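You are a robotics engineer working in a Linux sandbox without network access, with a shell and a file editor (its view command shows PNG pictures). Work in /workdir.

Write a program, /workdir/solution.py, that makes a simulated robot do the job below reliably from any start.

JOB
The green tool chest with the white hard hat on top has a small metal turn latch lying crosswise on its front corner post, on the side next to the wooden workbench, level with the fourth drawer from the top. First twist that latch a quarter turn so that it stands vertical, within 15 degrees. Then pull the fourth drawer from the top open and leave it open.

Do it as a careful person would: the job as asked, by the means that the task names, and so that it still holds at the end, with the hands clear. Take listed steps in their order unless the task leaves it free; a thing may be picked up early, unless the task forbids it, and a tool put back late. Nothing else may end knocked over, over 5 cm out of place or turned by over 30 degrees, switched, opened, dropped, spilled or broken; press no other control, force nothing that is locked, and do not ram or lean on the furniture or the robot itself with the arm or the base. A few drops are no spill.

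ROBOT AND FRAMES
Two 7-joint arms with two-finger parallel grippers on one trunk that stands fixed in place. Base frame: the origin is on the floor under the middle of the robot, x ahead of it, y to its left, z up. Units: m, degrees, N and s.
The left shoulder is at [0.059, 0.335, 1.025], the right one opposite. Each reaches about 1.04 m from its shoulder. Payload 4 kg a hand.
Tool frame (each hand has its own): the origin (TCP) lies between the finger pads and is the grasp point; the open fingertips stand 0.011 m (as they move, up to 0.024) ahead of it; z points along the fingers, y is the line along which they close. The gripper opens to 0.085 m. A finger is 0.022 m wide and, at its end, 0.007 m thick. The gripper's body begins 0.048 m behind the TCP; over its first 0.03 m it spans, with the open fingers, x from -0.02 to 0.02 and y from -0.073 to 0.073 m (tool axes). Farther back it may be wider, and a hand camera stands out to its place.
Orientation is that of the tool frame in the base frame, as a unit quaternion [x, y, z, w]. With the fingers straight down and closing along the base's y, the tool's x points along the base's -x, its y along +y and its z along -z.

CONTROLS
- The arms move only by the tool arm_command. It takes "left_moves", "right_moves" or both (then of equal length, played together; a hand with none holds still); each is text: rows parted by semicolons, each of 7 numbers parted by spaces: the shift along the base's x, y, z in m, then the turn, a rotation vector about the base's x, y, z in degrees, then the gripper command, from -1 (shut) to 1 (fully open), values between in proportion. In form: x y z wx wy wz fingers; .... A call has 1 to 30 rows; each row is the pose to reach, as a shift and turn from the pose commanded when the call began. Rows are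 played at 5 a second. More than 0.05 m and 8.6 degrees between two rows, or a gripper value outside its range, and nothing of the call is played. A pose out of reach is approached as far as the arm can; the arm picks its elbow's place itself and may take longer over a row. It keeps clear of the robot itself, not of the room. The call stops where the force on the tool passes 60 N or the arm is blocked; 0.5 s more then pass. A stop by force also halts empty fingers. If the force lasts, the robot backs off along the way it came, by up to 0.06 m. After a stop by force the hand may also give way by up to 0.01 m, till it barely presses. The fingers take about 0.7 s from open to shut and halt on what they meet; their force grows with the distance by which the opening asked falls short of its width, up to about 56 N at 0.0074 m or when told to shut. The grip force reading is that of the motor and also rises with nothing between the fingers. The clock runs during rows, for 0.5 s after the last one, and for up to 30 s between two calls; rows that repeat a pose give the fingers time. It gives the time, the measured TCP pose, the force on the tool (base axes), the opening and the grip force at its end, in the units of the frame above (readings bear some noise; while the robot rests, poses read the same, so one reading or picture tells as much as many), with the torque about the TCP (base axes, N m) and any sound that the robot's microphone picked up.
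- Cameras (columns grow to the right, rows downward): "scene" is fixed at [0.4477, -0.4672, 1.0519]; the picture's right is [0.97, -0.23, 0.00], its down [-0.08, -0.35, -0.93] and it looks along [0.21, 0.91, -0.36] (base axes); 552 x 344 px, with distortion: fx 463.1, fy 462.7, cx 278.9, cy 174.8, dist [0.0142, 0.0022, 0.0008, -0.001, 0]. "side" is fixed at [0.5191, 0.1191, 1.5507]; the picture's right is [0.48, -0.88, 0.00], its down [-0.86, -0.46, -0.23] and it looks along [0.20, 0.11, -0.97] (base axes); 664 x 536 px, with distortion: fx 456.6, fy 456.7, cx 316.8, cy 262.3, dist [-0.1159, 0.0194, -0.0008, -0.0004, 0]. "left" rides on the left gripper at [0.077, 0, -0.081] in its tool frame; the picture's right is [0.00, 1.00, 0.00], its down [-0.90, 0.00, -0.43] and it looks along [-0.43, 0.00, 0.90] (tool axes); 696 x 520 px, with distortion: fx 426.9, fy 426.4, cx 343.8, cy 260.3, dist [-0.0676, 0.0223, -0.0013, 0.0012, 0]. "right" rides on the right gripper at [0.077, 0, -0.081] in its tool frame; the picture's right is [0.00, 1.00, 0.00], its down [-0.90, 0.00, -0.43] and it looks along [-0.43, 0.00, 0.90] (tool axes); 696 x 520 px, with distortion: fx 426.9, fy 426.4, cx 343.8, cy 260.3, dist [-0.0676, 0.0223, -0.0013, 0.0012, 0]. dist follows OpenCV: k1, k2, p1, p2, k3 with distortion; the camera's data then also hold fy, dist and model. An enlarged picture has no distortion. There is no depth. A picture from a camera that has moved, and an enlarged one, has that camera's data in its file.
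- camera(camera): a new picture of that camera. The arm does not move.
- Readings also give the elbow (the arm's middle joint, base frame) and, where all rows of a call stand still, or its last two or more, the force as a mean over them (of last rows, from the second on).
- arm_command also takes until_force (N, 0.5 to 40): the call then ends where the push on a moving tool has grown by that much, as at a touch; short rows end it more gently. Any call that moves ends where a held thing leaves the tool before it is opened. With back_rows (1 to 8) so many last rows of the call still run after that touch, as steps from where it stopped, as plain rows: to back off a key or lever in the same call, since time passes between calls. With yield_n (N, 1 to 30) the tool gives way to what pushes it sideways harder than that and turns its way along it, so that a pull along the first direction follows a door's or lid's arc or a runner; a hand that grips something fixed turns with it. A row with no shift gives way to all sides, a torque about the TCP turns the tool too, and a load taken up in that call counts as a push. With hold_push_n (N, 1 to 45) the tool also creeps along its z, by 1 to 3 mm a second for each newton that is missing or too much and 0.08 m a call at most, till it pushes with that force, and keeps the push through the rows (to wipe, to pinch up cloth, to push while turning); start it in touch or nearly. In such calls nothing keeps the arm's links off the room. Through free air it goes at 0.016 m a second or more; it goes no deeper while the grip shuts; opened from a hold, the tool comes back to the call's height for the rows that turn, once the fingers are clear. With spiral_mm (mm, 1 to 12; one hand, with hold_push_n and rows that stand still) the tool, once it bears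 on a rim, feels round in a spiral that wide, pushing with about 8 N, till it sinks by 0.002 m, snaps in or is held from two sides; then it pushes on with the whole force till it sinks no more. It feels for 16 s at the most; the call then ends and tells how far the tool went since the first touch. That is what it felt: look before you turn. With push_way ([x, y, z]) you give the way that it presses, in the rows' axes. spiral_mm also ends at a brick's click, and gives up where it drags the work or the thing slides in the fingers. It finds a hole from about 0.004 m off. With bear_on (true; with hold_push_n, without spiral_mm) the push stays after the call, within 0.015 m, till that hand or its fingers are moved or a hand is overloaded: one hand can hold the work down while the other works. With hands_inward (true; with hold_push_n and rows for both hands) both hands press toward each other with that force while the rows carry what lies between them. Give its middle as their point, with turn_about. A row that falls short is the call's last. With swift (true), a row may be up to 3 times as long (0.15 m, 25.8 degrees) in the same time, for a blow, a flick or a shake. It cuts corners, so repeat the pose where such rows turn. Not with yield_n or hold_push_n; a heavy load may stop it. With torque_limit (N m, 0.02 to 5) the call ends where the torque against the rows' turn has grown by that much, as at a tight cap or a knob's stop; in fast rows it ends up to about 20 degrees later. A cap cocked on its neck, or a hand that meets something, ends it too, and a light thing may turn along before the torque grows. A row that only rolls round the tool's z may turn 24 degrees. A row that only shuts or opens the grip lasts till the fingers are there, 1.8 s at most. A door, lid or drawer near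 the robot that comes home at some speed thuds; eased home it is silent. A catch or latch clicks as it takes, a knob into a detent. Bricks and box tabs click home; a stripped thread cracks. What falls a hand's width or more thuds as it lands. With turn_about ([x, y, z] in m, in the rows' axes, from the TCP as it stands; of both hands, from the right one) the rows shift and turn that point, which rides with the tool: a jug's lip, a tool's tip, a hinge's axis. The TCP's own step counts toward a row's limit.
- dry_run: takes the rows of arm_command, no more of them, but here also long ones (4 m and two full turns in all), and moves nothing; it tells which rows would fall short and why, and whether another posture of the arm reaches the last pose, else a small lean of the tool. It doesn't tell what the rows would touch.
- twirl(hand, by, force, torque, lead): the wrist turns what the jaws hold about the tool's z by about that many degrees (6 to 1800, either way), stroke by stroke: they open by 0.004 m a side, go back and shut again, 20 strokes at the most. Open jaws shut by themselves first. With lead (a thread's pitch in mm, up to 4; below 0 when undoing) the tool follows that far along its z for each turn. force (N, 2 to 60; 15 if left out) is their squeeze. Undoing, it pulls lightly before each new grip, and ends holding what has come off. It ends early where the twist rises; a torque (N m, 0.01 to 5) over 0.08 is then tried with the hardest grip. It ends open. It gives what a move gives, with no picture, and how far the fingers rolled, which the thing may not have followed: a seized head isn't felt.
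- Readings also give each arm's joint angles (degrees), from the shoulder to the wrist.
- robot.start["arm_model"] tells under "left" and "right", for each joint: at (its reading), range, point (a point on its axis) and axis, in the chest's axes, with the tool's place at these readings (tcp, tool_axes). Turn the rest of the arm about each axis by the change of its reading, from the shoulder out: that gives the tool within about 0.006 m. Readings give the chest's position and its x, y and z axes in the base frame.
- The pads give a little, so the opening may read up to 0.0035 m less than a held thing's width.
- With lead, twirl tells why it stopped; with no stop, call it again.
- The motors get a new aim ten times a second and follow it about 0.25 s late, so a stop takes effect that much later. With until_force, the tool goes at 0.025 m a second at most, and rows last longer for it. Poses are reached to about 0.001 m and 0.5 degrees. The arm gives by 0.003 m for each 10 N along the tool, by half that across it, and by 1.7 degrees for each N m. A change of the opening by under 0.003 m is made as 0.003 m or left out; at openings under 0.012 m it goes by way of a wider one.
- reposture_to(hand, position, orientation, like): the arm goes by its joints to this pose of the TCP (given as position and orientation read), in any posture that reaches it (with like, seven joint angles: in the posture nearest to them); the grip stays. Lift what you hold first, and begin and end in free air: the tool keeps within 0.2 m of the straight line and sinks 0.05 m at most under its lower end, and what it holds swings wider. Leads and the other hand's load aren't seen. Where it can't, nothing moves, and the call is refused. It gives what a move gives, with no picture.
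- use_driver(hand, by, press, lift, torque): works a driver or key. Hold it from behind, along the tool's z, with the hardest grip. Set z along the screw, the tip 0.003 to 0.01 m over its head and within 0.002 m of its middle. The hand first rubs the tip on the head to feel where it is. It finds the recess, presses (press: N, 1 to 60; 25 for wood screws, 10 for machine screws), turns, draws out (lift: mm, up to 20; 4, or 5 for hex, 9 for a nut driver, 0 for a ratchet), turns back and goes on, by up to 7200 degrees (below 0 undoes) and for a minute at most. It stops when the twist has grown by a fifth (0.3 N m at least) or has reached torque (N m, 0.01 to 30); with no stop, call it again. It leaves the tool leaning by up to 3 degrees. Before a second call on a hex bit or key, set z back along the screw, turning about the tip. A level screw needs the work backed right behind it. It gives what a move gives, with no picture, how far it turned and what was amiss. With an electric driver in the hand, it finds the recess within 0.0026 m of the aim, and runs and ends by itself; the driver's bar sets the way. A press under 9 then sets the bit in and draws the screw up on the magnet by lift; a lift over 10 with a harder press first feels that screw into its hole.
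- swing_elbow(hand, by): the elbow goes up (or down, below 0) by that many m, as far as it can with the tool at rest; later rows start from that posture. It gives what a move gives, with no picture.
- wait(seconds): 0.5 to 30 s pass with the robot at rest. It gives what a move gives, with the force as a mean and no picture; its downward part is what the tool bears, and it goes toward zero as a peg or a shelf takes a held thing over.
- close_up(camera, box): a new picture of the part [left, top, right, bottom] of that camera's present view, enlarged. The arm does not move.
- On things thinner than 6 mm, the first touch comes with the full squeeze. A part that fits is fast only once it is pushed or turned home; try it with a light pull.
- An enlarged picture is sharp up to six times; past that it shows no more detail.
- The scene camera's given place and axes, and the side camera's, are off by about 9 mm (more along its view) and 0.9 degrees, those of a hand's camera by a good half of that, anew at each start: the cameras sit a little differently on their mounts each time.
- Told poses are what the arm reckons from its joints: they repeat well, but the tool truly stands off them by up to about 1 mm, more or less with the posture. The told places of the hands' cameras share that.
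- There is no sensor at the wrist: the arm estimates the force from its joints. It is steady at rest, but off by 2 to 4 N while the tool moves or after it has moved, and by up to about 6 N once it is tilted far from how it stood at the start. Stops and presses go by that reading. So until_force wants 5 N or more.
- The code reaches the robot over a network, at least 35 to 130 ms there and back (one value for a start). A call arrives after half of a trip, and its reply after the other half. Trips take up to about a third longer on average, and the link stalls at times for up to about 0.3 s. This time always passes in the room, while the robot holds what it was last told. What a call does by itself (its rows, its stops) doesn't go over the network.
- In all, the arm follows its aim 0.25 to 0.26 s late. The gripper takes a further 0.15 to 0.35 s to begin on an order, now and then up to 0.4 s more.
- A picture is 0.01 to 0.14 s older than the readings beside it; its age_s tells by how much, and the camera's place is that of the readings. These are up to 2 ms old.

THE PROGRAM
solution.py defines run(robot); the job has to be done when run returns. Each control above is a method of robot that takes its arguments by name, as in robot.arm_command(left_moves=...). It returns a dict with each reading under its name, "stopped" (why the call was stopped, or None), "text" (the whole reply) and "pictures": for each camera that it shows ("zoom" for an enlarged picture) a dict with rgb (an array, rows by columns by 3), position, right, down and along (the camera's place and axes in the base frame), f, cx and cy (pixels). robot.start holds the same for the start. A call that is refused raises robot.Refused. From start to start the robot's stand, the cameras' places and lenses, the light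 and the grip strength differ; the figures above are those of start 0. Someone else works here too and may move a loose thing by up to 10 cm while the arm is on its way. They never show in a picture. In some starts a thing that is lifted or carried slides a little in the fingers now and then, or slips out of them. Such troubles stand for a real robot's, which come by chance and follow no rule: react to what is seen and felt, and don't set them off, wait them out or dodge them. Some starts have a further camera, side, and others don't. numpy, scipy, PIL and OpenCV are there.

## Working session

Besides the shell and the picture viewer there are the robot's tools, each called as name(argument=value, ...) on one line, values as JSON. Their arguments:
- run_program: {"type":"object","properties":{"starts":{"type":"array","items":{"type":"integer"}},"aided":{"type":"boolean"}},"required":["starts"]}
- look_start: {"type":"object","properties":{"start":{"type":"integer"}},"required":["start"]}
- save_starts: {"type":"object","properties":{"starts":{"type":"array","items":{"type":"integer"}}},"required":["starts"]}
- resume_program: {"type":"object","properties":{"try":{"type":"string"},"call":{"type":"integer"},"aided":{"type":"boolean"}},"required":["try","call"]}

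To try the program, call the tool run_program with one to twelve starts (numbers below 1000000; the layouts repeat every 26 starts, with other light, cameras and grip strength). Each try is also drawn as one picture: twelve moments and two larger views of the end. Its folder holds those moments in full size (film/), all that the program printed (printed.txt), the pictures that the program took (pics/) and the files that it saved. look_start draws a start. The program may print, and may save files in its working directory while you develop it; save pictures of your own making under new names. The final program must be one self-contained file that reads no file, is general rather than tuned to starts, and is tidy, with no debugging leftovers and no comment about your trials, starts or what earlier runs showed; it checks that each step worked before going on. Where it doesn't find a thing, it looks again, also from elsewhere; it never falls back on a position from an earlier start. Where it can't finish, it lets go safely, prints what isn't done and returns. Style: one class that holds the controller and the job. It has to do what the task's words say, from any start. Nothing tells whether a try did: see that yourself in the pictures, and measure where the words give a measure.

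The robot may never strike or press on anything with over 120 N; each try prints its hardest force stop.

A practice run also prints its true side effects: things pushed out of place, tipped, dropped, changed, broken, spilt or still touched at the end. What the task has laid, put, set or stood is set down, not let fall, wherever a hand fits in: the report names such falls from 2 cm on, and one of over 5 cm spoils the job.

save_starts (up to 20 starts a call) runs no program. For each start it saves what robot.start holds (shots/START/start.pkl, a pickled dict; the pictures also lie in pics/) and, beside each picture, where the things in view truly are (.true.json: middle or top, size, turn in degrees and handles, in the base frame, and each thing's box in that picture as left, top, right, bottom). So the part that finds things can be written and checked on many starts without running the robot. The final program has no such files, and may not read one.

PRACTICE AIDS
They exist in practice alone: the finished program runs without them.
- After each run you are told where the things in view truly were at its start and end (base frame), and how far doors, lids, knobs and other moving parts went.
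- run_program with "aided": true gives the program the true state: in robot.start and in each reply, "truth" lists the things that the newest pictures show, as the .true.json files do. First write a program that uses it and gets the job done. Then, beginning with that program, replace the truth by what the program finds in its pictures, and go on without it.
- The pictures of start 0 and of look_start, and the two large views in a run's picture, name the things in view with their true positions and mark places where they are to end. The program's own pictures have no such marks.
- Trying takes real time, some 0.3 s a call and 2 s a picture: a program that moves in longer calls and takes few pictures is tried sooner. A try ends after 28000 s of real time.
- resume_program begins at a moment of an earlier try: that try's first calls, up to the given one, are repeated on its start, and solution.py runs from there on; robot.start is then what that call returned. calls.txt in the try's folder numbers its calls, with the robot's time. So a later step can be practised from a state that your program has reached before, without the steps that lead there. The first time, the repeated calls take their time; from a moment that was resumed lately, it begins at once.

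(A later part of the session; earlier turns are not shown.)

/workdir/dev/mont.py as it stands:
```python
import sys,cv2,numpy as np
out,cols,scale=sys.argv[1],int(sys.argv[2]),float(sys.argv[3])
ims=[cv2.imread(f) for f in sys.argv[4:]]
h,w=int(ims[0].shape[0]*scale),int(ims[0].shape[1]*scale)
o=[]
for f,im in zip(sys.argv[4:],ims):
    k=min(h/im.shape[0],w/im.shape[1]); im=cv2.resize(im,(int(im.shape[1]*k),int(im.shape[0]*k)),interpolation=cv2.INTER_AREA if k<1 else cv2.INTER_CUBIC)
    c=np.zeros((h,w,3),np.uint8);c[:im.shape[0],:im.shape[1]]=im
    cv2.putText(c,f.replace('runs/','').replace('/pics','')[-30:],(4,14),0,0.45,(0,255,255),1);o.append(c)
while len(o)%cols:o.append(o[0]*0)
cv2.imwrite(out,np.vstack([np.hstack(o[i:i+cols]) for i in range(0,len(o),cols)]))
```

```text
19 arm_ 47.2 [-0.0321, -0.1402, 0.6363] q [21, 114, 52, 62, -36, -64, 50] el [-0.48, -0.32, 0.85] gap 0.152 F [0.9, 1.1, 2.0] T [-0.37, 0.6, -0.56] w 0.0231 55.3 [90.0, 0.0] 
20 arm_ 50.2 [-0.1711, -0.1403, 0.6361] q [31, 116, 45, 89, -40, -84, 40] el [-0.51, -0.38, 0.84] gap 0.150 F [4.4, 1.8, 2.9] T [-0.12, 0.47, -0.26] w 0.0231 54.7 [90.0, 0.1389] 
21 arm_ 52.0 [-0.1721, -0.14, 0.6352] q [31, 115, 45, 90, -39, -84, 40] el [-0.51, -0.38, 0.84] gap 0.129 F [0.8, 1.5, 1.7] T [-0.3, 0.86, -0.61] w 0.0501 0.0 [90.0, 0.1389] 
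22 arm_ 53.1 [-0.2124, -0.1403, 0.6353] q [33, 117, 43, 96, -41, -89, 38] el [-0.52, -0.39, 0.83] gap 0.131 F [1.0, 1.2, 2.3] T [-0.18, 0.93, -0.58] w 0.0501 0.0 [90.0, 0.1389] 
23 arm_ 55.3 [-0.2227, -0.1396, 0.7709] q [36, 77, 72, 117, 44, -67, 9] el [-0.5, -0.42, 1.11] gap 0.119 F [0.8, 0.2, 1.4] T [-0.22, 0.5, -0.2] w 0.0501 0.0 [90.0, 0.1389] 
24 repo 63.4 [-0.1488, -0.1404, 0.7699] q [-2, 69, 7, 39, -6, 72, 97] el [-0.45, -0.17, 1.18] gap 0.161 F [0.1, -1.1, -0.1] T [0.06, 0.01, -0.1] w 0.0501 0.1 [90.0, 0.1389] 
26 arm_ 64.8 [-0.1496, -0.1393, 0.6953] q [-2, 75, 8, 40, -8, 66, 98] el [-0.43, -0.17, 1.14] gap 0.053 F [-0.1, -0.6, -1.2] T [0.14, 0.04, -0.08] w 0.078 0.1 [90.0, 0.1389] 
27 arm_ 67.8 [-0.1495, -0.1405, 0.6362] q [-2, 80, 7, 38, -8, 62, 97] el [-0.42, -0.17, 1.09] gap 0.053 F [-0.7, 0.6, 1.3] T [-0.13, -0.09, 0.03] w 0.078 0.1 [90.0, 0.1389] 
28 arm_ 69.6 [-0.1495, -0.1404, 0.636] q [-2, 80, 7, 38, -8, 62, 97] el [-0.42, -0.17, 1.1] gap 0.053 F [2.5, -0.4, 1.0] T [0.09, 0.81, 0.01] w 0.054 54.9 [90.0, 0.1386] 
29 arm_ 74.0 [-0.3701, -0.1405, 0.6356] q [-4, 59, 3, 101, -8, 19, 103] el [-0.48, -0.16, 1.24] gap 0.053 F [2.8, -1.6, 0.1] T [-0.31, 0.3, -0.04] w 0.0537 54.2 [90.0, 0.3588] 
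30 arm_ 75.6 [-0.3704, -0.14, 0.6364] q [-4, 59, 3, 100, -8, 21, 103] el [-0.48, -0.16, 1.24] gap 0.156 F [0.3, -0.2, -0.4] T [0.06, 0.05, -0.13] w 0.0783 0.0 [90.0, 0.3589] 
31 arm_ 77.5 [-0.37, -0.14, 0.7657] q [-3, 43, 6, 101, -7, 36, 102] el [-0.55, -0.17, 1.33] gap 0.155 F [0.3, -0.1, -0.9] T [-0.09, 0.15, -0.03] w 0.0783 0.0 [90.0, 0.3589] 
chest [0.899 0.52  0.    0.   ] mount [0. 0. 0. 0. 0. 0.]

start 7: the program ran to its end; ended at 79 s after 32 calls; force stops 0; side effects: none; picture: runs/008_start7/film.png
truly, at the start (base frame, m): turn bolt of the tool chest middle [0.884, 0.495, 0.585], turned to 0.0 degrees (shut 0.0, open 90.0); fourth tool chest drawer middle [1.026, 0.18, 0.592], slid to 0.0 (shut 0.0, open 0.375); new nine-volt battery middle [0.52, 0.72, 0.888], turned 180.0 degrees; smoke alarm test button middle [0.622, 0.74, 0.92], slid to -0.0 (shut 0.0, open 0.003); smoke alarm middle [0.65, 0.74, 0.898], turned 0.0 degrees; old nine-volt battery middle [0.678, 0.74, 0.91], turned 0.0 degrees; laser measure middle [0.32, 0.76, 0.894], turned -90.0 degrees; battery pack b middle [0.5, 0.92, 0.906], turned 180.0 degrees; moisture meter middle [0.851, 0.763, 0.893], turned -88.0 degrees; moisture meter button middle [0.849, 0.794, 0.91], slid to -0.0 (shut 0.0, open 0.003)
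truly, at the end (base frame, m): turn bolt of the tool chest middle [0.884, 0.509, 0.571], turned to 90.0 degrees (shut 0.0, open 90.0); fourth tool chest drawer middle [0.668, 0.18, 0.592], slid to 0.3579 (shut 0.0, open 0.375); new nine-volt battery middle [0.52, 0.72, 0.888], turned 180.0 degrees; smoke alarm middle [0.65, 0.74, 0.898], turned 0.0 degrees; smoke alarm test button middle [0.622, 0.74, 0.92], slid to -0.0 (shut 0.0, open 0.003); old nine-volt battery middle [0.678, 0.74, 0.91], turned 0.0 degrees
truly, parts that move: turn bolt of the tool chest turns from 0 (shut) to 90 (open) degrees: 0 at the start, 0 to 90 on the way, 90 at the end; fourth tool chest drawer slides from 0 (shut) to 375 (open) mm: 0 at the start, 0 to 357.9 on the way, 357.9 at the end; smoke alarm test button slides from 0 (shut) to 3 (open) mm: -0 at the start, -0 to -0 on the way, -0 at the end; moisture meter button slides from 0 (shut) to 3 (open) mm: -0 at the start, -0 to -0 on the way, -0 at the end; top tool chest drawer slides from 0 (shut) to 375 (open) mm: 0 at the start, 0 to 0 on the way, 0 at the end; second tool chest drawer slides from 0 (shut) to 375 (open) mm: 0 at the start, 0 to 0 on the way, 0 at the end; third tool chest drawer slides from 0 (shut) to 375 (open) mm: 0 at the start, 0 to 0 on the way, 0 at the end; fifth tool chest drawer slides from 0 (shut) to 375 (open) mm: 0 at the start, 0 to 0 on the way, 0 at the end
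arm_ 42.5 [-0.1018, -0.1401, 0.6357] q [27, 114, 50, 78, -36, -74, 44] el [-0.49, -0.36, 0.85] gap 0.145 F [1.5, -0.7, -1.1] T [0.26, 0.14, 0.09] w 0.05 0.0 [90.0, 0.0] 
18 arm_ 45.9 [-0.0319, -0.1398, 0.6355] q [21, 113, 52, 63, -35, -64, 49] el [-0.48, -0.32, 0.85] gap 0.145 F [0.6, -1.4, -0.6] T [0.23, 0.08, 0.17] w 0.05 0.0 [90.0, 0.0] 
19 arm_ 47.7 [-0.0318, -0.1401, 0.6357] q [21, 114, 52, 62, -36, -64, 50] el [-0.48, -0.32, 0.85] gap 0.152 F [1.3, -2.0, -0.8] T [0.27, -0.2, 0.27] w 0.0231 47.8 [90.0, 0.0] 
20 arm_ 50.7 [-0.1718, -0.14, 0.6357] q [31, 116, 45, 89, -40, -84, 40] el [-0.51, -0.38, 0.84] gap 0.151 F [5.0, 0.1, -1.3] T [0.18, -0.56, -0.47] w 0.0231 47.6 [90.0, 0.1399] 
21 arm_ 52.4 [-0.1718, -0.14, 0.6359] q [31, 116, 45, 90, -39, -84, 40] el [-0.51, -0.38, 0.84] gap 0.128 F [2.3, -2.8, -1.7] T [0.26, -0.12, 0.33] w 0.05 0.0 [90.0, 0.1399] 
22 arm_ 53.6 [-0.2126, -0.1401, 0.6354] q [33, 117, 42, 96, -41, -89, 38] el [-0.52, -0.39, 0.83] gap 0.130 F [2.2, -3.9, -2.5] T [0.15, -0.39, 0.51] w 0.05 0.1 [90.0, 0.1399] 
23 arm_ 55.9 [-0.2219, -0.1392, 0.7698] q [36, 77, 72, 117, 44, -67, 8] el [-0.5, -0.42, 1.11] gap 0.119 F [0.0, -2.0, -0.7] T [0.26, -0.14, 0.09] w 0.05 0.1 [90.0, 0.1399] 
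24 repo 64.0 [-0.1498, -0.1401, 0.7696] q [-2, 68, 8, 40, -7, 72, 97] el [-0.45, -0.17, 1.18] gap 0.162 F [0.6, 0.4, -1.5] T [0.16, 0.1, 0.06] w 0.05 0.1 [90.0, 0.1399] 
26 arm_ 65.4 [-0.1516, -0.1402, 0.6953] q [-2, 74, 7, 41, -7, 66, 97] el [-0.43, -0.17, 1.14] gap 0.055 F [-1.0, -1.3, 0.4] T [0.29, -0.36, -0.1] w 0.078 0.0 [90.0, 0.1399] 
27 arm_ 68.4 [-0.1497, -0.1399, 0.6364] q [-2, 80, 6, 38, -7, 62, 97] el [-0.42, -0.17, 1.09] gap 0.054 F [-0.2, 1.5, 1.0] T [-0.1, -0.2, -0.13] w 0.078 0.1 [90.0, 0.1399] 
28 arm_ 70.2 [-0.1495, -0.1399, 0.6362] q [-2, 81, 6, 38, -7, 62, 97] el [-0.42, -0.17, 1.09] gap 0.053 F [3.0, 0.9, 0.3] T [0.03, 0.9, -0.19] w 0.0539 47.6 [90.0, 0.1388] 
29 arm_ 74.7 [-0.3688, -0.14, 0.6357] q [-4, 59, 4, 101, -9, 20, 104] el [-0.48, -0.16, 1.24] gap 0.052 F [2.1, -1.0, 0.4] T [0.57, -0.76, -0.29] w 0.0536 47.9 [90.0, 0.3577] 
30 arm_ 76.5 [-0.3697, -0.1398, 0.6367] q [-4, 59, 4, 100, -9, 21, 104] el [-0.48, -0.16, 1.24] gap 0.156 F [0.9, 1.4, -2.7] T [0.14, 0.04, -0.16] w 0.0784 0.1 [90.0, 0.3579] 
31 arm_ 78.4 [-0.3695, -0.1394, 0.7662] q [-2, 43, 6, 101, -7, 36, 103] el [-0.55, -0.17, 1.33] gap 0.155 F [0.6, -1.9, -1.3] T [0.65, 0.04, -0.42] w 0.0784 0.0 [90.0, 0.3579] 
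chest [0.899 0.52  0.    0.   ] mount [0. 0. 0. 0. 0. 0.]

start 8: the program ran to its end; ended at 71 s after 32 calls; force stops 0; side effects: none; picture: runs/008_start8/film.png
truly, at the start (base frame, m): turn bolt of the tool chest middle [0.693, -0.204, 0.585], turned to 0.0 degrees (shut 0.0, open 90.0); fourth tool chest drawer middle [0.57, -0.528, 0.592], slid to 0.0 (shut 0.0, open 0.375); top tool chest drawer middle [0.57, -0.528, 0.872], slid to 0.0 (shut 0.0, open 0.375); second tool chest drawer middle [0.57, -0.528, 0.779], slid to 0.0 (shut 0.0, open 0.375); new nine-volt battery middle [0.594, 0.212, 0.888], turned 135.0 degrees; smoke alarm middle [0.7, 0.134, 0.898], turned -45.0 degrees; smoke alarm test button middle [0.68, 0.154, 0.92], slid to -0.0 (shut 0.0, open 0.003); third tool chest drawer middle [0.57, -0.528, 0.685], slid to 0.0 (shut 0.0, open 0.375); old nine-volt battery middle [0.72, 0.115, 0.91], turned -45.0 degrees; caulking gun middle [0.518, -0.698, 0.983], turned 143.0 degrees; caulking gun trigger middle [0.582, -0.718, 0.981], turned to -0.0 degrees (shut 0.0, open 22.0); moisture meter middle [0.858, 0.009, 0.893], turned -133.0 degrees; hard hat middle [0.735, -0.495, 1.03], turned -155.0 degrees
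truly, at the end (base frame, m): turn bolt of the tool chest middle [0.702, -0.195, 0.571], turned to 90.0 degrees (shut 0.0, open 90.0); fourth tool chest drawer middle [0.317, -0.274, 0.592], slid to 0.3586 (shut 0.0, open 0.375); new nine-volt battery middle [0.594, 0.212, 0.888], turned 135.0 degrees; top tool chest drawer middle [0.57, -0.528, 0.872], slid to 0.0 (shut 0.0, open 0.375); smoke alarm middle [0.7, 0.134, 0.898], turned -45.0 degrees; smoke alarm test button middle [0.68, 0.154, 0.92], slid to -0.0 (shut 0.0, open 0.003); old nine-volt battery middle [0.72, 0.115, 0.91], turned -45.0 degrees; second tool chest drawer middle [0.57, -0.528, 0.779], slid to 0.0 (shut 0.0, open 0.375); caulking gun middle [0.518, -0.698, 0.983], turned 143.0 degrees
truly, parts that move: turn bolt of the tool chest turns from 0 (shut) to 90 (open) degrees: 0 at the start, 0 to 90 on the way, 90 at the end; fourth tool chest drawer slides from 0 (shut) to 375 (open) mm: 0 at the start, 0 to 358.6 on the way, 358.6 at the end; top tool chest drawer slides from 0 (shut) to 375 (open) mm: 0 at the start, 0 to 0 on the way, 0 at the end; second tool chest drawer slides from 0 (shut) to 375 (open) mm: 0 at the start, 0 to 0 on the way, 0 at the end; smoke alarm test button slides from 0 (shut) to 3 (open) mm: -0 at the start, -0 to -0 on the way, -0 at the end; third tool chest drawer slides from 0 (shut) to 375 (open) mm: 0 at the start, 0 to 0 on the way, 0 at the end; caulking gun trigger turns from 0 (shut) to 22 (open) degrees: -0 at the start, -0 to -0 on the way, -0 at the end; fifth tool chest drawer slides from 0 (shut) to 375 (open) mm: 0 at the start, 0 to 0 on the way, 0 at the end
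1018, -0.1399, 0.6356] q [52, 100, 2, 77, -7, -87, 89] el [-0.43, -0.14, 0.95] gap 0.098 F [-1.9, -1.1, 0.6] T [-0.17, 0.28, 0.34] w 0.05 0.1 [90.0, 0.0] 
18 arm_ 40.8 [-0.0328, -0.1399, 0.635] q [51, 102, 2, 62, -7, -74, 90] el [-0.43, -0.13, 0.94] gap 0.098 F [-0.9, -0.1, -0.5] T [-0.14, 0.22, 0.23] w 0.05 0.1 [90.0, 0.0] 
19 arm_ 42.6 [-0.0319, -0.14, 0.6355] q [51, 102, 2, 61, -7, -74, 90] el [-0.43, -0.14, 0.93] gap 0.127 F [0.5, -0.4, -0.1] T [-0.3, -0.01, 0.09] w 0.0232 58.4 [90.0, 0.0] 
20 arm_ 45.5 [-0.1717, -0.14, 0.6355] q [53, 102, 1, 88, -8, -100, 88] el [-0.43, -0.14, 0.94] gap 0.125 F [2.5, -2.7, 1.7] T [0.17, 0.51, 0.3] w 0.0232 58.4 [90.0, 0.1397] 
21 arm_ 47.3 [-0.1718, -0.1403, 0.6355] q [53, 101, 1, 88, -8, -100, 88] el [-0.43, -0.14, 0.94] gap 0.060 F [0.2, -0.6, 1.6] T [0.02, 0.45, 0.22] w 0.05 0.0 [90.0, 0.1397] 
22 arm_ 48.5 [-0.2117, -0.1402, 0.636] q [53, 102, 0, 94, -9, -107, 87] el [-0.43, -0.15, 0.94] gap 0.060 F [0.6, -0.6, -0.6] T [-0.19, 0.23, 0.23] w 0.05 0.0 [90.0, 0.1397] 
23 arm_ 50.5 [-0.2226, -0.1398, 0.7697] q [42, 52, -12, 115, -20, -33, 110] el [-0.51, -0.07, 1.29] gap 0.037 F [-0.8, -0.4, -0.7] T [-0.06, 0.1, 0.13] w 0.05 0.0 [90.0, 0.1397] 
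24 repo 56.6 [-0.1493, -0.1399, 0.7704] q [49, 69, 1, 39, -1, 72, 87] el [-0.45, -0.11, 1.18] gap 0.163 F [-1.0, 1.5, -1.0] T [-0.22, 0.04, 0.01] w 0.05 0.1 [90.0, 0.1397] 
26 arm_ 58.0 [-0.1507, -0.1396, 0.6956] q [49, 75, 0, 40, 0, 66, 86] el [-0.43, -0.12, 1.14] gap 0.054 F [-0.5, 1.6, 0.4] T [-0.11, 0.06, 0.19] w 0.0779 0.0 [90.0, 0.1397] 
27 arm_ 61.0 [-0.1499, -0.1412, 0.6352] q [49, 80, 0, 38, 0, 61, 86] el [-0.43, -0.12, 1.1] gap 0.054 F [-1.3, 1.1, 0.7] T [-0.09, -0.06, 0.03] w 0.0779 0.2 [90.0, 0.1397] 
28 arm_ 63.2 [-0.1499, -0.1411, 0.6344] q [49, 80, 0, 38, 0, 61, 86] el [-0.43, -0.12, 1.09] gap 0.054 F [-1.4, -3.1, -0.1] T [0.69, 0.58, 0.1] w 0.054 58.9 [90.0, 0.1389] 
29 arm_ 67.6 [-0.3699, -0.141, 0.6347] q [50, 59, -1, 101, 2, 19, 82] el [-0.48, -0.12, 1.24] gap 0.054 F [1.5, -3.7, 0.7] T [0.6, 0.42, 0.35] w 0.0536 58.7 [90.0, 0.3586] 
30 arm_ 69.2 [-0.3706, -0.1401, 0.6348] q [50, 59, -1, 101, 2, 20, 82] el [-0.48, -0.12, 1.24] gap 0.156 F [-0.9, 1.2, 0.6] T [-0.2, -0.06, 0.12] w 0.0785 0.0 [90.0, 0.3586] 
31 arm_ 71.2 [-0.3719, -0.1408, 0.7651] q [50, 43, 0, 102, 1, 35, 84] el [-0.55, -0.12, 1.33] gap 0.157 F [-0.3, 1.1, -0.5] T [-0.13, -0.03, 0.14] w 0.0785 0.0 [90.0, 0.3586] 
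chest [ 0.7206066  -0.19705025  0.         -0.78539816] mount [0. 0. 0. 0. 0. 0.]

start 9: the program ran to its end; ended at 80 s after 32 calls; force stops 0; side effects: none; picture: runs/008_start9/film.png
truly, at the start (base frame, m): turn bolt of the tool chest middle [0.884, 0.495, 0.585], turned to 0.0 degrees (shut 0.0, open 90.0); fourth tool chest drawer middle [1.026, 0.18, 0.592], slid to 0.0 (shut 0.0, open 0.375); new nine-volt battery middle [0.52, 0.72, 0.888], turned -180.0 degrees; smoke alarm test button middle [0.622, 0.74, 0.92], slid to -0.0 (shut 0.0, open 0.003); smoke alarm middle [0.65, 0.74, 0.898], turned 0.0 degrees; laser measure middle [0.32, 0.761, 0.894], turned -90.0 degrees; old nine-volt battery middle [0.678, 0.74, 0.91], turned 0.0 degrees
truly, at the end (base frame, m): turn bolt of the tool chest middle [0.884, 0.509, 0.571], turned to 90.0 degrees (shut 0.0, open 90.0); fourth tool chest drawer middle [0.667, 0.18, 0.592], slid to 0.3591 (shut 0.0, open 0.375); new nine-volt battery middle [0.52, 0.72, 0.888], turned -180.0 degrees; smoke alarm middle [0.65, 0.74, 0.898], turned 0.0 degrees; smoke alarm test button middle [0.622, 0.74, 0.92], slid to -0.0 (shut 0.0, open 0.003); old nine-volt battery middle [0.678, 0.74, 0.91], turned 0.0 degrees
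truly, parts that move: turn bolt of the tool chest turns from 0 (shut) to 90 (open) degrees: 0 at the start, 0 to 90 on the way, 90 at the end; fourth tool chest drawer slides from 0 (shut) to 375 (open) mm: 0 at the start, 0 to 359.1 on the way, 359.1 at the end; smoke alarm test button slides from 0 (shut) to 3 (open) mm: -0 at the start, -0 to -0 on the way, -0 at the end; top tool chest drawer slides from 0 (shut) to 375 (open) mm: 0 at the start, 0 to 0 on the way, 0 at the end; second tool chest drawer slides from 0 (shut) to 375 (open) mm: 0 at the start, 0 to 0 on the way, 0 at the end; third tool chest drawer slides from 0 (shut) to 375 (open) mm: 0 at the start, 0 to 0 on the way, 0 at the end; fifth tool chest drawer slides from 0 (shut) to 375 (open) mm: 0 at the start, 0 to 0 on the way, 0 at the end
 
17 arm_ 43.2 [-0.102, -0.1403, 0.6356] q [27, 114, 49, 78, -36, -74, 44] el [-0.49, -0.36, 0.85] gap 0.145 F [-1.6, 1.4, -0.2] T [0.21, -0.04, -0.17] w 0.0499 0.0 [90.0, 0.0] 
18 arm_ 46.8 [-0.0317, -0.1397, 0.6357] q [21, 113, 52, 63, -35, -64, 50] el [-0.48, -0.32, 0.85] gap 0.145 F [-0.8, -0.3, 1.0] T [0.26, 0.3, 0.12] w 0.0499 0.2 [90.0, 0.0] 
19 arm_ 48.8 [-0.0318, -0.1399, 0.6354] q [21, 114, 52, 62, -36, -64, 50] el [-0.48, -0.32, 0.85] gap 0.151 F [0.1, -1.1, 1.4] T [0.18, -0.23, 0.52] w 0.0232 56.4 [90.0, 0.0] 
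20 arm_ 51.8 [-0.1715, -0.14, 0.6354] q [30, 116, 45, 89, -40, -85, 40] el [-0.51, -0.37, 0.84] gap 0.150 F [5.2, -1.7, 1.1] T [0.24, 0.22, 0.51] w 0.0232 55.7 [90.0, 0.1398] 
21 arm_ 53.6 [-0.172, -0.1399, 0.6355] q [31, 115, 45, 90, -39, -84, 40] el [-0.51, -0.38, 0.84] gap 0.129 F [0.2, 0.0, 0.6] T [0.16, 0.18, 0.1] w 0.0499 0.1 [90.0, 0.14] 
22 arm_ 54.9 [-0.2123, -0.1399, 0.6352] q [33, 117, 43, 96, -41, -89, 37] el [-0.52, -0.39, 0.83] gap 0.131 F [0.1, -1.3, 0.5] T [0.33, 0.13, 0.25] w 0.0499 0.1 [90.0, 0.14] 
23 arm_ 57.1 [-0.2216, -0.1394, 0.7704] q [36, 77, 72, 117, 45, -67, 8] el [-0.5, -0.42, 1.11] gap 0.116 F [0.0, -0.9, -0.6] T [0.17, -0.05, 0.09] w 0.0499 0.1 [90.0, 0.14] 
24 repo 65.3 [-0.1498, -0.1399, 0.7696] q [-2, 69, 8, 39, -8, 72, 97] el [-0.45, -0.17, 1.18] gap 0.161 F [-1.5, 0.1, 1.7] T [-0.06, -0.14, 0.06] w 0.0499 0.0 [90.0, 0.14] 
26 arm_ 66.6 [-0.1497, -0.1399, 0.6965] q [-2, 74, 7, 40, -8, 65, 97] el [-0.43, -0.17, 1.14] gap 0.053 F [0.4, 0.2, 0.5] T [-0.1, 0.03, 0.11] w 0.078 0.0 [90.0, 0.14] 
27 arm_ 69.7 [-0.1512, -0.1406, 0.6344] q [-2, 80, 7, 39, -8, 61, 97] el [-0.42, -0.17, 1.1] gap 0.054 F [0.4, -0.9, 1.7] T [0.12, 0.08, 0.05] w 0.078 0.1 [90.0, 0.14] 
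28 arm_ 71.5 [-0.1507, -0.1405, 0.6347] q [-2, 80, 7, 39, -8, 62, 97] el [-0.42, -0.17, 1.09] gap 0.055 F [-3.0, 0.2, 1.3] T [0.03, -1.81, 0.04] w 0.0539 56.0 [90.0, 0.1393] 
29 arm_ 76.0 [-0.3701, -0.1403, 0.6344] q [-4, 59, 4, 101, -10, 19, 104] el [-0.48, -0.16, 1.24] gap 0.055 F [4.7, -2.8, -1.2] T [0.46, -0.29, 0.0] w 0.0536 55.4 [90.0, 0.3589] 
30 arm_ 78.2 [-0.3702, -0.1402, 0.6344] q [-4, 59, 4, 101, -10, 19, 104] el [-0.48, -0.16, 1.24] gap 0.156 F [1.3, 0.1, -0.4] T [-0.02, 0.12, 0.07] w 0.0783 0.0 [90.0, 0.3591] 
31 arm_ 80.3 [-0.3724, -0.1402, 0.7657] q [-2, 43, 6, 102, -8, 36, 103] el [-0.55, -0.18, 1.33] gap 0.156 F [0.8, -0.1, 0.4] T [0.02, 0.16, -0.09] w 0.0783 0.1 [90.0, 0.3591] 
chest [0.899 0.52  0.    0.   ] mount [0. 0. 0. 0. 0. 0.]

start 12: the program ran to its end; ended at 72 s after 32 calls; force stops 0; side effects: none; picture: runs/008_start12/film.png
truly, at the start (base frame, m): turn bolt of the tool chest middle [0.693, -0.134, 0.585], turned to 0.0 degrees (shut 0.0, open 90.0); fourth tool chest drawer middle [0.57, -0.457, 0.592], slid to 0.0 (shut 0.0, open 0.375); smoke alarm middle [0.7, 0.205, 0.898], turned -45.0 degrees; top tool chest drawer middle [0.57, -0.457, 0.872], slid to 0.0 (shut 0.0, open 0.375); second tool chest drawer middle [0.57, -0.457, 0.779], slid to 0.0 (shut 0.0, open 0.375); third tool chest drawer middle [0.57, -0.457, 0.685], slid to 0.0 (shut 0.0, open 0.375); moisture meter middle [0.858, 0.08, 0.893], turned -133.0 degrees; voltage tester middle [0.917, -0.001, 0.89], turned -140.0 degrees; laser measure middle [0.481, 0.453, 0.894], turned -135.0 degrees; hard hat middle [0.735, -0.424, 1.03], turned -155.0 degrees
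truly, at the end (base frame, m): turn bolt of the tool chest middle [0.702, -0.124, 0.571], turned to 90.0 degrees (shut 0.0, open 90.0); fourth tool chest drawer middle [0.317, -0.203, 0.592], slid to 0.3585 (shut 0.0, open 0.375); top tool chest drawer middle [0.57, -0.457, 0.872], slid to 0.0 (shut 0.0, open 0.375); smoke alarm middle [0.7, 0.205, 0.898], turned -45.0 degrees; second tool chest drawer middle [0.57, -0.457, 0.779], slid to 0.0 (shut 0.0, open 0.375)
truly, parts that move: turn bolt of the tool chest turns from 0 (shut) to 90 (open) degrees: 0 at the start, 0 to 90 on the way, 90 at the end; fourth tool chest drawer slides from 0 (shut) to 375 (open) mm: 0 at the start, 0 to 358.5 on the way, 358.5 at the end; top tool chest drawer slides from 0 (shut) to 375 (open) mm: 0 at the start, 0 to 0 on the way, 0 at the end; second tool chest drawer slides from 0 (shut) to 375 (open) mm: 0 at the start, 0 to 0 on the way, 0 at the end; third tool chest drawer slides from 0 (shut) to 375 (open) mm: 0 at the start, 0 to 0 on the way, 0 at the end; fifth tool chest drawer slides from 0 (shut) to 375 (open) mm: 0 at the start, 0 to 0 on the way, 0 at the end
[-0.1021, -0.1402, 0.636] q [45, 100, 1, 86, 0, -96, 89] el [-0.38, -0.14, 0.95] gap 0.107 F [0.6, -0.9, 0.6] T [-0.27, 0.33, 0.03] w 0.05 0.0 [90.0, 0.0] 
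18 arm_ 42.4 [-0.0322, -0.14, 0.6349] q [45, 100, 1, 73, 0, -84, 88] el [-0.38, -0.14, 0.95] gap 0.107 F [0.3, -1.4, 0.6] T [-0.23, 0.24, 0.13] w 0.05 0.0 [90.0, 0.0] 
19 arm_ 44.2 [-0.0316, -0.14, 0.6354] q [45, 101, 2, 72, 0, -84, 89] el [-0.38, -0.14, 0.94] gap 0.136 F [0.8, -2.5, -0.6] T [-0.31, -0.07, 0.42] w 0.0231 49.6 [90.0, 0.0] 
20 arm_ 47.2 [-0.1714, -0.1402, 0.6356] q [45, 103, 1, 95, 0, -110, 89] el [-0.38, -0.14, 0.93] gap 0.136 F [1.7, -2.8, 1.8] T [0.11, 0.09, 0.07] w 0.0231 50.3 [90.0, 0.1393] 
21 arm_ 48.7 [-0.1719, -0.14, 0.6351] q [45, 103, 1, 96, 0, -109, 89] el [-0.38, -0.14, 0.93] gap 0.067 F [-0.3, -0.7, -1.0] T [-0.36, 0.09, 0.09] w 0.0497 0.1 [90.0, 0.1393] 
22 arm_ 49.7 [-0.212, -0.1396, 0.6357] q [45, 105, 1, 101, 0, -116, 89] el [-0.38, -0.14, 0.92] gap 0.065 F [0.8, -1.2, 0.0] T [-0.24, 0.08, 0.12] w 0.0497 0.1 [90.0, 0.1393] 
23 arm_ 52.0 [-0.2216, -0.1401, 0.7698] q [45, 49, 0, 125, 1, -40, 89] el [-0.47, -0.14, 1.3] gap 0.040 F [1.1, -0.1, -0.1] T [-0.15, 0.19, -0.06] w 0.0497 0.0 [90.0, 0.1393] 
24 repo 57.8 [-0.1502, -0.1398, 0.7701] q [45, 60, 0, 59, 0, 60, 91] el [-0.43, -0.14, 1.23] gap 0.163 F [0.0, 0.2, -1.8] T [-0.07, -0.01, -0.02] w 0.0497 0.1 [90.0, 0.1393] 
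26 arm_ 59.0 [-0.1496, -0.14, 0.6951] q [45, 67, 0, 59, 0, 54, 90] el [-0.4, -0.14, 1.19] gap 0.056 F [0.3, 0.5, 0.0] T [-0.17, 0.07, -0.02] w 0.0788 0.1 [90.0, 0.1393] 
27 arm_ 62.0 [-0.1502, -0.14, 0.6355] q [44, 73, 0, 58, 1, 49, 90] el [-0.39, -0.13, 1.15] gap 0.052 F [0.8, -0.1, 0.0] T [-0.09, 0.16, 0.01] w 0.0788 0.0 [90.0, 0.1393] 
28 arm_ 63.8 [-0.1504, -0.14, 0.6356] q [45, 73, 1, 58, -2, 49, 92] el [-0.39, -0.14, 1.15] gap 0.055 F [-0.6, 1.2, -0.2] T [-1.32, -0.68, 0.04] w 0.0539 49.3 [90.0, 0.1391] 
29 arm_ 68.1 [-0.3698, -0.1403, 0.6355] q [44, 57, 0, 111, 0, 11, 90] el [-0.44, -0.13, 1.25] gap 0.055 F [2.6, -3.3, -1.5] T [0.97, 0.71, 0.23] w 0.0536 49.2 [90.0, 0.3582] 
30 arm_ 69.9 [-0.3708, -0.1403, 0.6364] q [44, 57, -1, 111, 1, 12, 91] el [-0.44, -0.13, 1.25] gap 0.154 F [-1.2, -0.1, 0.2] T [0.05, -0.13, -0.11] w 0.0784 0.0 [90.0, 0.3585] 
31 arm_ 72.0 [-0.371, -0.1391, 0.7661] q [44, 39, 0, 112, -1, 29, 92] el [-0.52, -0.13, 1.35] gap 0.154 F [0.2, -1.4, -1.5] T [0.1, 0.14, -0.03] w 0.0784 0.0 [90.0, 0.3585] 
chest [ 0.7206066  -0.12705025  0.         -0.78539816] mount [0. 0. 0. 0. 0. 0.]

start 14: the program ran to its end; ended at 75 s after 32 calls; force stops 0; side effects: none; picture: runs/008_start14/film.png
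truly, at the start (base frame, m): turn bolt of the tool chest middle [0.693, -0.204, 0.585], turned to 0.0 degrees (shut 0.0, open 90.0); fourth tool chest drawer middle [0.57, -0.528, 0.592], slid to 0.0 (shut 0.0, open 0.375); top tool chest drawer middle [0.57, -0.528, 0.872], slid to 0.0 (shut 0.0, open 0.375); new nine-volt battery middle [0.594, 0.212, 0.888], turned 135.0 degrees; smoke alarm middle [0.7, 0.134, 0.898], turned -45.0 degrees; second tool chest drawer middle [0.57, -0.528, 0.779], slid to 0.0 (shut 0.0, open 0.375); third tool chest drawer middle [0.57, -0.528, 0.685], slid to 0.0 (shut 0.0, open 0.375); laser measure middle [0.481, 0.382, 0.894], turned -135.0 degrees; laser measure button middle [0.496, 0.397, 0.912], slid to -0.0 (shut 0.0, open 0.003); moisture meter middle [0.858, 0.009, 0.893], turned -133.0 degrees; hard hat middle [0.735, -0.495, 1.03], turned -155.0 degrees; battery pack b middle [0.721, 0.368, 0.906], turned 135.0 degrees
truly, at the end (base frame, m): turn bolt of the tool chest middle [0.702, -0.195, 0.571], turned to 90.0 degrees (shut 0.0, open 90.0); fourth tool chest drawer middle [0.316, -0.273, 0.592], slid to 0.3596 (shut 0.0, open 0.375); new nine-volt battery middle [0.594, 0.212, 0.888], turned 135.0 degrees; top tool chest drawer middle [0.57, -0.528, 0.872], slid to 0.0 (shut 0.0, open 0.375); smoke alarm middle [0.7, 0.134, 0.898], turned -45.0 degrees; old nine-volt battery middle [0.72, 0.115, 0.91], turned -45.0 degrees; second tool chest drawer middle [0.57, -0.528, 0.779], slid to 0.0 (shut 0.0, open 0.375)
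truly, parts that move: turn bolt of the tool chest turns from 0 (shut) to 90 (open) degrees: 0 at the start, 0 to 90 on the way, 90 at the end; fourth tool chest drawer slides from 0 (shut) to 375 (open) mm: 0 at the start, 0 to 359.6 on the way, 359.6 at the end; top tool chest drawer slides from 0 (shut) to 375 (open) mm: 0 at the start, 0 to 0 on the way, 0 at the end; second tool chest drawer slides from 0 (shut) to 375 (open) mm: 0 at the start, 0 to 0 on the way, 0 at the end; third tool chest drawer slides from 0 (shut) to 375 (open) mm: 0 at the start, 0 to 0 on the way, 0 at the end; laser measure button slides from 0 (shut) to 3 (open) mm: -0 at the start, -0 to -0 on the way, -0 at the end; fifth tool chest drawer slides from 0 (shut) to 375 (open) mm: 0 at the start, 0 to 0 on the way, 0 at the end
0.1017, -0.1398, 0.6361] q [52, 100, 1, 77, -7, -87, 89] el [-0.43, -0.14, 0.95] gap 0.098 F [3.7, 2.0, -1.3] T [0.26, -0.17, -0.53] w 0.05 0.1 [90.0, 0.0] 
18 arm_ 42.0 [-0.0321, -0.1396, 0.6348] q [51, 102, 2, 62, -7, -74, 90] el [-0.43, -0.13, 0.94] gap 0.099 F [2.7, 1.9, -0.9] T [0.22, 0.13, -0.32] w 0.05 0.0 [90.0, 0.0] 
19 arm_ 43.9 [-0.0321, -0.14, 0.6362] q [51, 102, 2, 61, -7, -74, 90] el [-0.43, -0.13, 0.93] gap 0.127 F [3.4, 2.4, 1.4] T [-0.13, -0.15, -0.58] w 0.0231 54.6 [90.0, -0.0] 
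20 arm_ 46.9 [-0.1721, -0.1402, 0.6361] q [52, 102, 1, 88, -8, -100, 88] el [-0.43, -0.14, 0.94] gap 0.126 F [7.0, -0.1, 0.7] T [0.12, -0.12, -0.33] w 0.0231 54.1 [90.0, 0.1399] 
21 arm_ 49.1 [-0.172, -0.1403, 0.6361] q [52, 102, 1, 88, -8, -100, 88] el [-0.43, -0.14, 0.94] gap 0.060 F [3.6, 1.1, -1.7] T [0.13, -0.17, -0.34] w 0.05 0.1 [90.0, 0.1399] 
22 arm_ 50.2 [-0.2124, -0.1402, 0.6351] q [53, 102, 0, 95, -8, -106, 87] el [-0.43, -0.15, 0.94] gap 0.060 F [3.6, 0.8, -1.5] T [0.1, 0.01, -0.47] w 0.05 0.0 [90.0, 0.1399] 
23 arm_ 52.4 [-0.2229, -0.1401, 0.77] q [42, 52, -13, 115, -20, -33, 110] el [-0.51, -0.07, 1.29] gap 0.038 F [1.4, 0.7, -1.8] T [-0.02, 0.02, 0.09] w 0.05 0.1 [90.0, 0.1399] 
24 repo 58.6 [-0.1502, -0.1394, 0.7699] q [49, 69, 0, 40, -1, 72, 87] el [-0.45, -0.11, 1.18] gap 0.163 F [0.7, -1.4, -0.5] T [0.14, 0.17, -0.13] w 0.05 0.1 [90.0, 0.1399] 
26 arm_ 60.0 [-0.1502, -0.1406, 0.6962] q [49, 75, 0, 40, 0, 66, 86] el [-0.43, -0.12, 1.14] gap 0.055 F [1.6, -0.6, -0.1] T [-0.11, -0.11, -0.22] w 0.078 0.0 [90.0, 0.1399] 
27 arm_ 63.1 [-0.1509, -0.1398, 0.6351] q [49, 80, 0, 38, 0, 62, 86] el [-0.43, -0.12, 1.09] gap 0.054 F [1.5, 0.7, 0.9] T [-0.2, 0.13, 0.06] w 0.078 0.0 [90.0, 0.1399] 
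28 arm_ 64.9 [-0.1502, -0.14, 0.635] q [49, 80, 0, 38, 0, 61, 86] el [-0.43, -0.12, 1.1] gap 0.054 F [2.3, -2.0, 1.0] T [0.54, 0.67, 0.08] w 0.0541 54.4 [90.0, 0.1397] 
29 arm_ 70.1 [-0.37, -0.1398, 0.6352] q [50, 59, -1, 101, 3, 19, 82] el [-0.48, -0.12, 1.24] gap 0.055 F [4.3, -1.1, 0.7] T [-1.1, -0.69, 0.16] w 0.0536 54.1 [90.0, 0.3592] 
30 arm_ 73.1 [-0.3695, -0.1403, 0.6353] q [50, 59, -1, 100, 3, 20, 82] el [-0.48, -0.12, 1.24] gap 0.156 F [2.7, -0.1, 1.4] T [-0.24, 0.3, 0.12] w 0.0784 0.1 [90.0, 0.3596] 
31 arm_ 75.1 [-0.3713, -0.1403, 0.7652] q [48, 44, -3, 101, 4, 36, 81] el [-0.55, -0.11, 1.33] gap 0.158 F [0.9, -0.8, -0.2] T [0.19, -0.01, -0.12] w 0.0784 0.1 [90.0, 0.3596] 
chest [ 0.7206066  -0.19705025  0.         -0.78539816] mount [0. 0. 0. 0. 0. 0.]

start 16: the program ran to its end; ended at 72 s after 32 calls; force stops 0; side effects: none; picture: runs/008_start16/film.png
truly, at the start (base frame, m): turn bolt of the tool chest middle [0.693, -0.204, 0.585], turned to 0.0 degrees (shut 0.0, open 90.0); fourth tool chest drawer middle [0.57, -0.528, 0.592], slid to 0.0 (shut 0.0, open 0.375); top tool chest drawer middle [0.57, -0.528, 0.872], slid to 0.0 (shut 0.0, open 0.375); second tool chest drawer middle [0.57, -0.528, 0.779], slid to 0.0 (shut 0.0, open 0.375); third tool chest drawer middle [0.57, -0.528, 0.685], slid to 0.0 (shut 0.0, open 0.375); smoke alarm middle [0.7, 0.134, 0.898], turned -45.0 degrees; hard hat middle [0.735, -0.495, 1.03], turned -155.0 degrees; moisture meter middle [0.858, 0.009, 0.893], turned -133.0 degrees; laser measure middle [0.481, 0.382, 0.894], turned -135.0 degrees
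truly, at the end (base frame, m): turn bolt of the tool chest middle [0.702, -0.195, 0.571], turned to 90.0 degrees (shut 0.0, open 90.0); fourth tool chest drawer middle [0.317, -0.274, 0.592], slid to 0.3582 (shut 0.0, open 0.375); top tool chest drawer middle [0.57, -0.528, 0.872], slid to 0.0 (shut 0.0, open 0.375); smoke alarm middle [0.7, 0.134, 0.898], turned -45.0 degrees; smoke alarm test button middle [0.68, 0.154, 0.92], slid to -0.0 (shut 0.0, open 0.003); old nine-volt battery middle [0.72, 0.115, 0.91], turned -45.0 degrees; second tool chest drawer middle [0.57, -0.528, 0.779], slid to 0.0 (shut 0.0, open 0.375)
truly, parts that move: turn bolt of the tool chest turns from 0 (shut) to 90 (open) degrees: 0 at the start, 0 to 90 on the way, 90 at the end; fourth tool chest drawer slides from 0 (shut) to 375 (open) mm: 0 at the start, 0 to 358.2 on the way, 358.2 at the end; top tool chest drawer slides from 0 (shut) to 375 (open) mm: 0 at the start, 0 to 0 on the way, 0 at the end; second tool chest drawer slides from 0 (shut) to 375 (open) mm: 0 at the start, 0 to 0 on the way, 0 at the end; third tool chest drawer slides from 0 (shut) to 375 (open) mm: 0 at the start, 0 to 0 on the way, 0 at the end; fifth tool chest drawer slides from 0 (shut) to 375 (open) mm: 0 at the start, 0 to 0 on the way, 0 at the end; smoke alarm test button slides from 0 (shut) to 3 (open) mm: -0 at the start, -0 to -0 on the way, -0 at the end
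52, 100, 2, 77, -7, -87, 89] el [-0.43, -0.14, 0.95] gap 0.098 F [0.6, -1.0, -1.9] T [0.04, -0.19, -0.06] w 0.0499 0.0 [90.0, 0.0] 
18 arm_ 42.0 [-0.0324, -0.1396, 0.6352] q [51, 102, 2, 62, -7, -74, 90] el [-0.43, -0.13, 0.94] gap 0.098 F [1.0, -1.4, -1.3] T [-0.08, -0.14, 0.0] w 0.0499 0.1 [90.0, 0.0] 
19 arm_ 43.7 [-0.0321, -0.1398, 0.6359] q [51, 102, 2, 61, -7, -74, 90] el [-0.43, -0.13, 0.93] gap 0.127 F [1.6, -2.7, -1.6] T [-0.37, -0.44, 0.04] w 0.0232 51.8 [90.0, 0.0] 
20 arm_ 46.7 [-0.1712, -0.1398, 0.6358] q [53, 101, 1, 88, -8, -100, 88] el [-0.43, -0.14, 0.94] gap 0.126 F [4.8, -2.7, -1.2] T [0.08, -0.3, 0.16] w 0.0232 51.6 [90.0, 0.1392] 
21 arm_ 48.5 [-0.1719, -0.1403, 0.6358] q [53, 101, 1, 89, -8, -99, 88] el [-0.43, -0.14, 0.95] gap 0.061 F [1.2, -2.1, -1.6] T [0.07, -0.17, 0.04] w 0.0499 0.0 [90.0, 0.1392] 
22 arm_ 49.4 [-0.2119, -0.1405, 0.6363] q [53, 102, 0, 95, -8, -106, 87] el [-0.43, -0.15, 0.94] gap 0.060 F [0.6, -2.2, 0.3] T [0.29, -0.04, 0.03] w 0.0499 0.1 [90.0, 0.1392] 
23 arm_ 51.5 [-0.2222, -0.1393, 0.7696] q [42, 52, -13, 115, -20, -34, 110] el [-0.51, -0.07, 1.29] gap 0.037 F [1.5, -0.9, -0.7] T [0.1, 0.02, -0.14] w 0.0499 0.0 [90.0, 0.1392] 
24 repo 57.6 [-0.1489, -0.1402, 0.7699] q [49, 69, 2, 39, -2, 72, 87] el [-0.45, -0.12, 1.18] gap 0.163 F [0.0, -1.6, 1.2] T [0.4, -0.11, -0.14] w 0.0499 0.2 [90.0, 0.1392] 
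26 arm_ 59.0 [-0.1502, -0.1402, 0.6952] q [49, 75, 1, 40, -1, 65, 87] el [-0.43, -0.12, 1.14] gap 0.053 F [-0.2, -0.8, -0.3] T [0.14, -0.1, -0.01] w 0.0781 0.0 [90.0, 0.1392] 
27 arm_ 61.9 [-0.1502, -0.1398, 0.6358] q [49, 80, 1, 38, -1, 62, 87] el [-0.43, -0.12, 1.09] gap 0.054 F [0.0, -0.6, 1.4] T [0.22, -0.02, 0.06] w 0.0781 0.0 [90.0, 0.1392] 
28 arm_ 63.7 [-0.1498, -0.14, 0.6361] q [49, 80, 1, 38, -1, 62, 87] el [-0.43, -0.12, 1.09] gap 0.054 F [-2.1, 1.8, 1.4] T [-1.32, -1.15, 0.2] w 0.0541 51.6 [90.0, 0.139] 
29 arm_ 68.0 [-0.3688, -0.1402, 0.6358] q [50, 59, -1, 101, 1, 19, 84] el [-0.48, -0.12, 1.24] gap 0.054 F [-0.8, -3.9, 1.5] T [-0.76, -0.97, 0.31] w 0.0536 50.7 [90.0, 0.3578] 
30 arm_ 70.2 [-0.3691, -0.1402, 0.6358] q [50, 59, 0, 101, 1, 19, 84] el [-0.48, -0.12, 1.24] gap 0.154 F [-0.1, -1.2, 2.0] T [0.35, -0.11, 0.04] w 0.0784 0.0 [90.0, 0.3582] 
31 arm_ 72.2 [-0.3723, -0.1389, 0.7662] q [50, 43, -1, 101, 1, 36, 84] el [-0.55, -0.11, 1.33] gap 0.155 F [-0.3, 0.4, 0.0] T [0.03, -0.01, 0.01] w 0.0784 0.0 [90.0, 0.3582] 
chest [ 0.7206066  -0.19705025  0.         -0.78539816] mount [0. 0. 0. 0. 0. 0.]

start 22: the program ran to its end; ended at 75 s after 32 calls; force stops 0; side effects: none; picture: runs/008_start22/film.png
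truly, at the start (base frame, m): turn bolt of the tool chest middle [0.693, -0.134, 0.585], turned to 0.0 degrees (shut 0.0, open 90.0); fourth tool chest drawer middle [0.57, -0.457, 0.592], slid to 0.0 (shut 0.0, open 0.375); second tool chest drawer middle [0.57, -0.457, 0.779], slid to 0.0 (shut 0.0, open 0.375); top tool chest drawer middle [0.57, -0.457, 0.872], slid to 0.0 (shut 0.0, open 0.375); third tool chest drawer middle [0.57, -0.457, 0.685], slid to 0.0 (shut 0.0, open 0.375); new nine-volt battery middle [0.594, 0.283, 0.888], turned 135.0 degrees; smoke alarm middle [0.7, 0.205, 0.898], turned -45.0 degrees; moisture meter middle [0.858, 0.08, 0.893], turned -133.0 degrees; caulking gun middle [0.518, -0.628, 0.983], turned 143.0 degrees
truly, at the end (base frame, m): turn bolt of the tool chest middle [0.702, -0.124, 0.571], turned to 90.0 degrees (shut 0.0, open 90.0); fourth tool chest drawer middle [0.316, -0.203, 0.592], slid to 0.3592 (shut 0.0, open 0.375); new nine-volt battery middle [0.594, 0.283, 0.888], turned 135.0 degrees; top tool chest drawer middle [0.57, -0.457, 0.872], slid to 0.0 (shut 0.0, open 0.375); smoke alarm middle [0.7, 0.205, 0.898], turned -45.0 degrees; caulking gun middle [0.518, -0.628, 0.983], turned 143.0 degrees; second tool chest drawer middle [0.57, -0.457, 0.779], slid to 0.0 (shut 0.0, open 0.375)
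truly, parts that move: turn bolt of the tool chest turns from 0 (shut) to 90 (open) degrees: 0 at the start, 0 to 90 on the way, 90 at the end; fourth tool chest drawer slides from 0 (shut) to 375 (open) mm: 0 at the start, 0 to 359.2 on the way, 359.2 at the end; second tool chest drawer slides from 0 (shut) to 375 (open) mm: 0 at the start, 0 to 0 on the way, 0 at the end; top tool chest drawer slides from 0 (shut) to 375 (open) mm: 0 at the start, 0 to 0 on the way, 0 at the end; third tool chest drawer slides from 0 (shut) to 375 (open) mm: 0 at the start, 0 to 0 on the way, 0 at the end; fifth tool chest drawer slides from 0 (shut) to 375 (open) mm: 0 at the start, 0 to 0 on the way, 0 at the end
_ 39.1 [-0.1019, -0.14, 0.6355] q [45, 100, 1, 86, 0, -96, 89] el [-0.38, -0.14, 0.95] gap 0.107 F [2.0, -3.5, 0.8] T [0.33, 0.37, 0.12] w 0.05 0.1 [90.0, 0.0] 
18 arm_ 42.5 [-0.0314, -0.1401, 0.6358] q [45, 101, 1, 73, -1, -84, 89] el [-0.38, -0.14, 0.95] gap 0.107 F [0.8, -3.1, 1.9] T [0.31, 0.42, 0.24] w 0.05 0.0 [90.0, 0.0] 
19 arm_ 44.4 [-0.0318, -0.14, 0.6361] q [45, 101, 1, 72, -1, -84, 89] el [-0.38, -0.14, 0.94] gap 0.137 F [0.4, -2.5, 2.3] T [-0.04, 0.22, 0.23] w 0.0232 55.6 [90.0, -0.0] 
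20 arm_ 47.5 [-0.1713, -0.1401, 0.6361] q [45, 103, 1, 96, 0, -110, 89] el [-0.38, -0.14, 0.93] gap 0.136 F [4.0, -6.9, 0.9] T [0.2, 0.21, 0.23] w 0.0232 55.7 [90.0, 0.1395] 
21 arm_ 49.5 [-0.1714, -0.1401, 0.6361] q [45, 103, 1, 95, -1, -110, 89] el [-0.38, -0.14, 0.93] gap 0.066 F [1.7, -2.9, 1.4] T [0.36, 0.32, 0.27] w 0.05 0.0 [90.0, 0.1396] 
22 arm_ 50.6 [-0.2125, -0.1403, 0.6345] q [45, 105, 1, 101, -1, -116, 89] el [-0.38, -0.14, 0.92] gap 0.066 F [1.3, -2.8, 1.6] T [0.5, 0.36, 0.3] w 0.05 0.2 [90.0, 0.1396] 
23 arm_ 52.8 [-0.2224, -0.1403, 0.7701] q [45, 49, 2, 126, 2, -40, 88] el [-0.47, -0.14, 1.3] gap 0.039 F [0.6, -2.7, 1.5] T [0.4, 0.27, 0.3] w 0.05 0.1 [90.0, 0.1396] 
24 repo 58.7 [-0.1495, -0.1403, 0.7702] q [45, 60, 0, 59, 0, 61, 90] el [-0.42, -0.14, 1.23] gap 0.162 F [0.3, 0.3, 0.1] T [0.0, -0.04, 0.0] w 0.05 0.1 [90.0, 0.1396] 
26 arm_ 60.2 [-0.1493, -0.1398, 0.6959] q [45, 67, 1, 59, -2, 54, 92] el [-0.4, -0.14, 1.19] gap 0.054 F [-0.7, -0.3, -0.5] T [-0.01, 0.0, -0.02] w 0.078 0.1 [90.0, 0.1396] 
27 arm_ 63.2 [-0.1509, -0.1399, 0.6347] q [45, 73, 1, 58, -1, 50, 91] el [-0.39, -0.14, 1.15] gap 0.053 F [-0.7, -0.3, 0.7] T [0.07, -0.08, 0.07] w 0.078 0.1 [90.0, 0.1396] 
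28 arm_ 65.7 [-0.1505, -0.1398, 0.6349] q [45, 73, 1, 58, -1, 49, 91] el [-0.39, -0.14, 1.15] gap 0.053 F [-2.5, 2.1, 0.4] T [-1.16, -1.33, -0.06] w 0.054 55.7 [90.0, 0.1393] 
29 arm_ 70.2 [-0.3705, -0.1402, 0.6343] q [44, 57, 0, 111, 2, 11, 89] el [-0.44, -0.14, 1.25] gap 0.054 F [0.8, -1.1, -0.7] T [-0.56, -0.44, -0.36] w 0.0536 54.0 [90.0, 0.359] 
30 arm_ 72.6 [-0.3706, -0.1402, 0.6343] q [44, 57, 0, 111, 2, 11, 89] el [-0.44, -0.14, 1.25] gap 0.157 F [-0.4, -0.6, -0.3] T [0.18, -0.06, -0.02] w 0.0784 0.2 [90.0, 0.3592] 
31 arm_ 74.7 [-0.3723, -0.1408, 0.7654] q [44, 39, -2, 112, 3, 29, 88] el [-0.52, -0.13, 1.35] gap 0.157 F [-1.1, -0.7, 0.0] T [0.18, -0.08, -0.04] w 0.0784 0.1 [90.0, 0.3592] 
chest [ 0.7206066  -0.12705025  0.         -0.78539816] mount [0. 0. 0. 0. 0. 0.]
```

```bash
cd /workdir && ls runs/008_start3/pics | head -30 && python dev/mont.py v1.png 3 0.9 $(ls runs/008_start3/pics/*left.png | tail -6)
```

```text
000_left.json
000_left.png
000_right.json
000_right.png
000_scene.json
000_scene.png
000_side.json
000_side.png
006_left.json
006_left.png
008_left.json
008_left.png
011_left.json
011_left.png
020_left.json
020_left.png
034_left.json
034_left.png
043_left.json
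043_left.png
```

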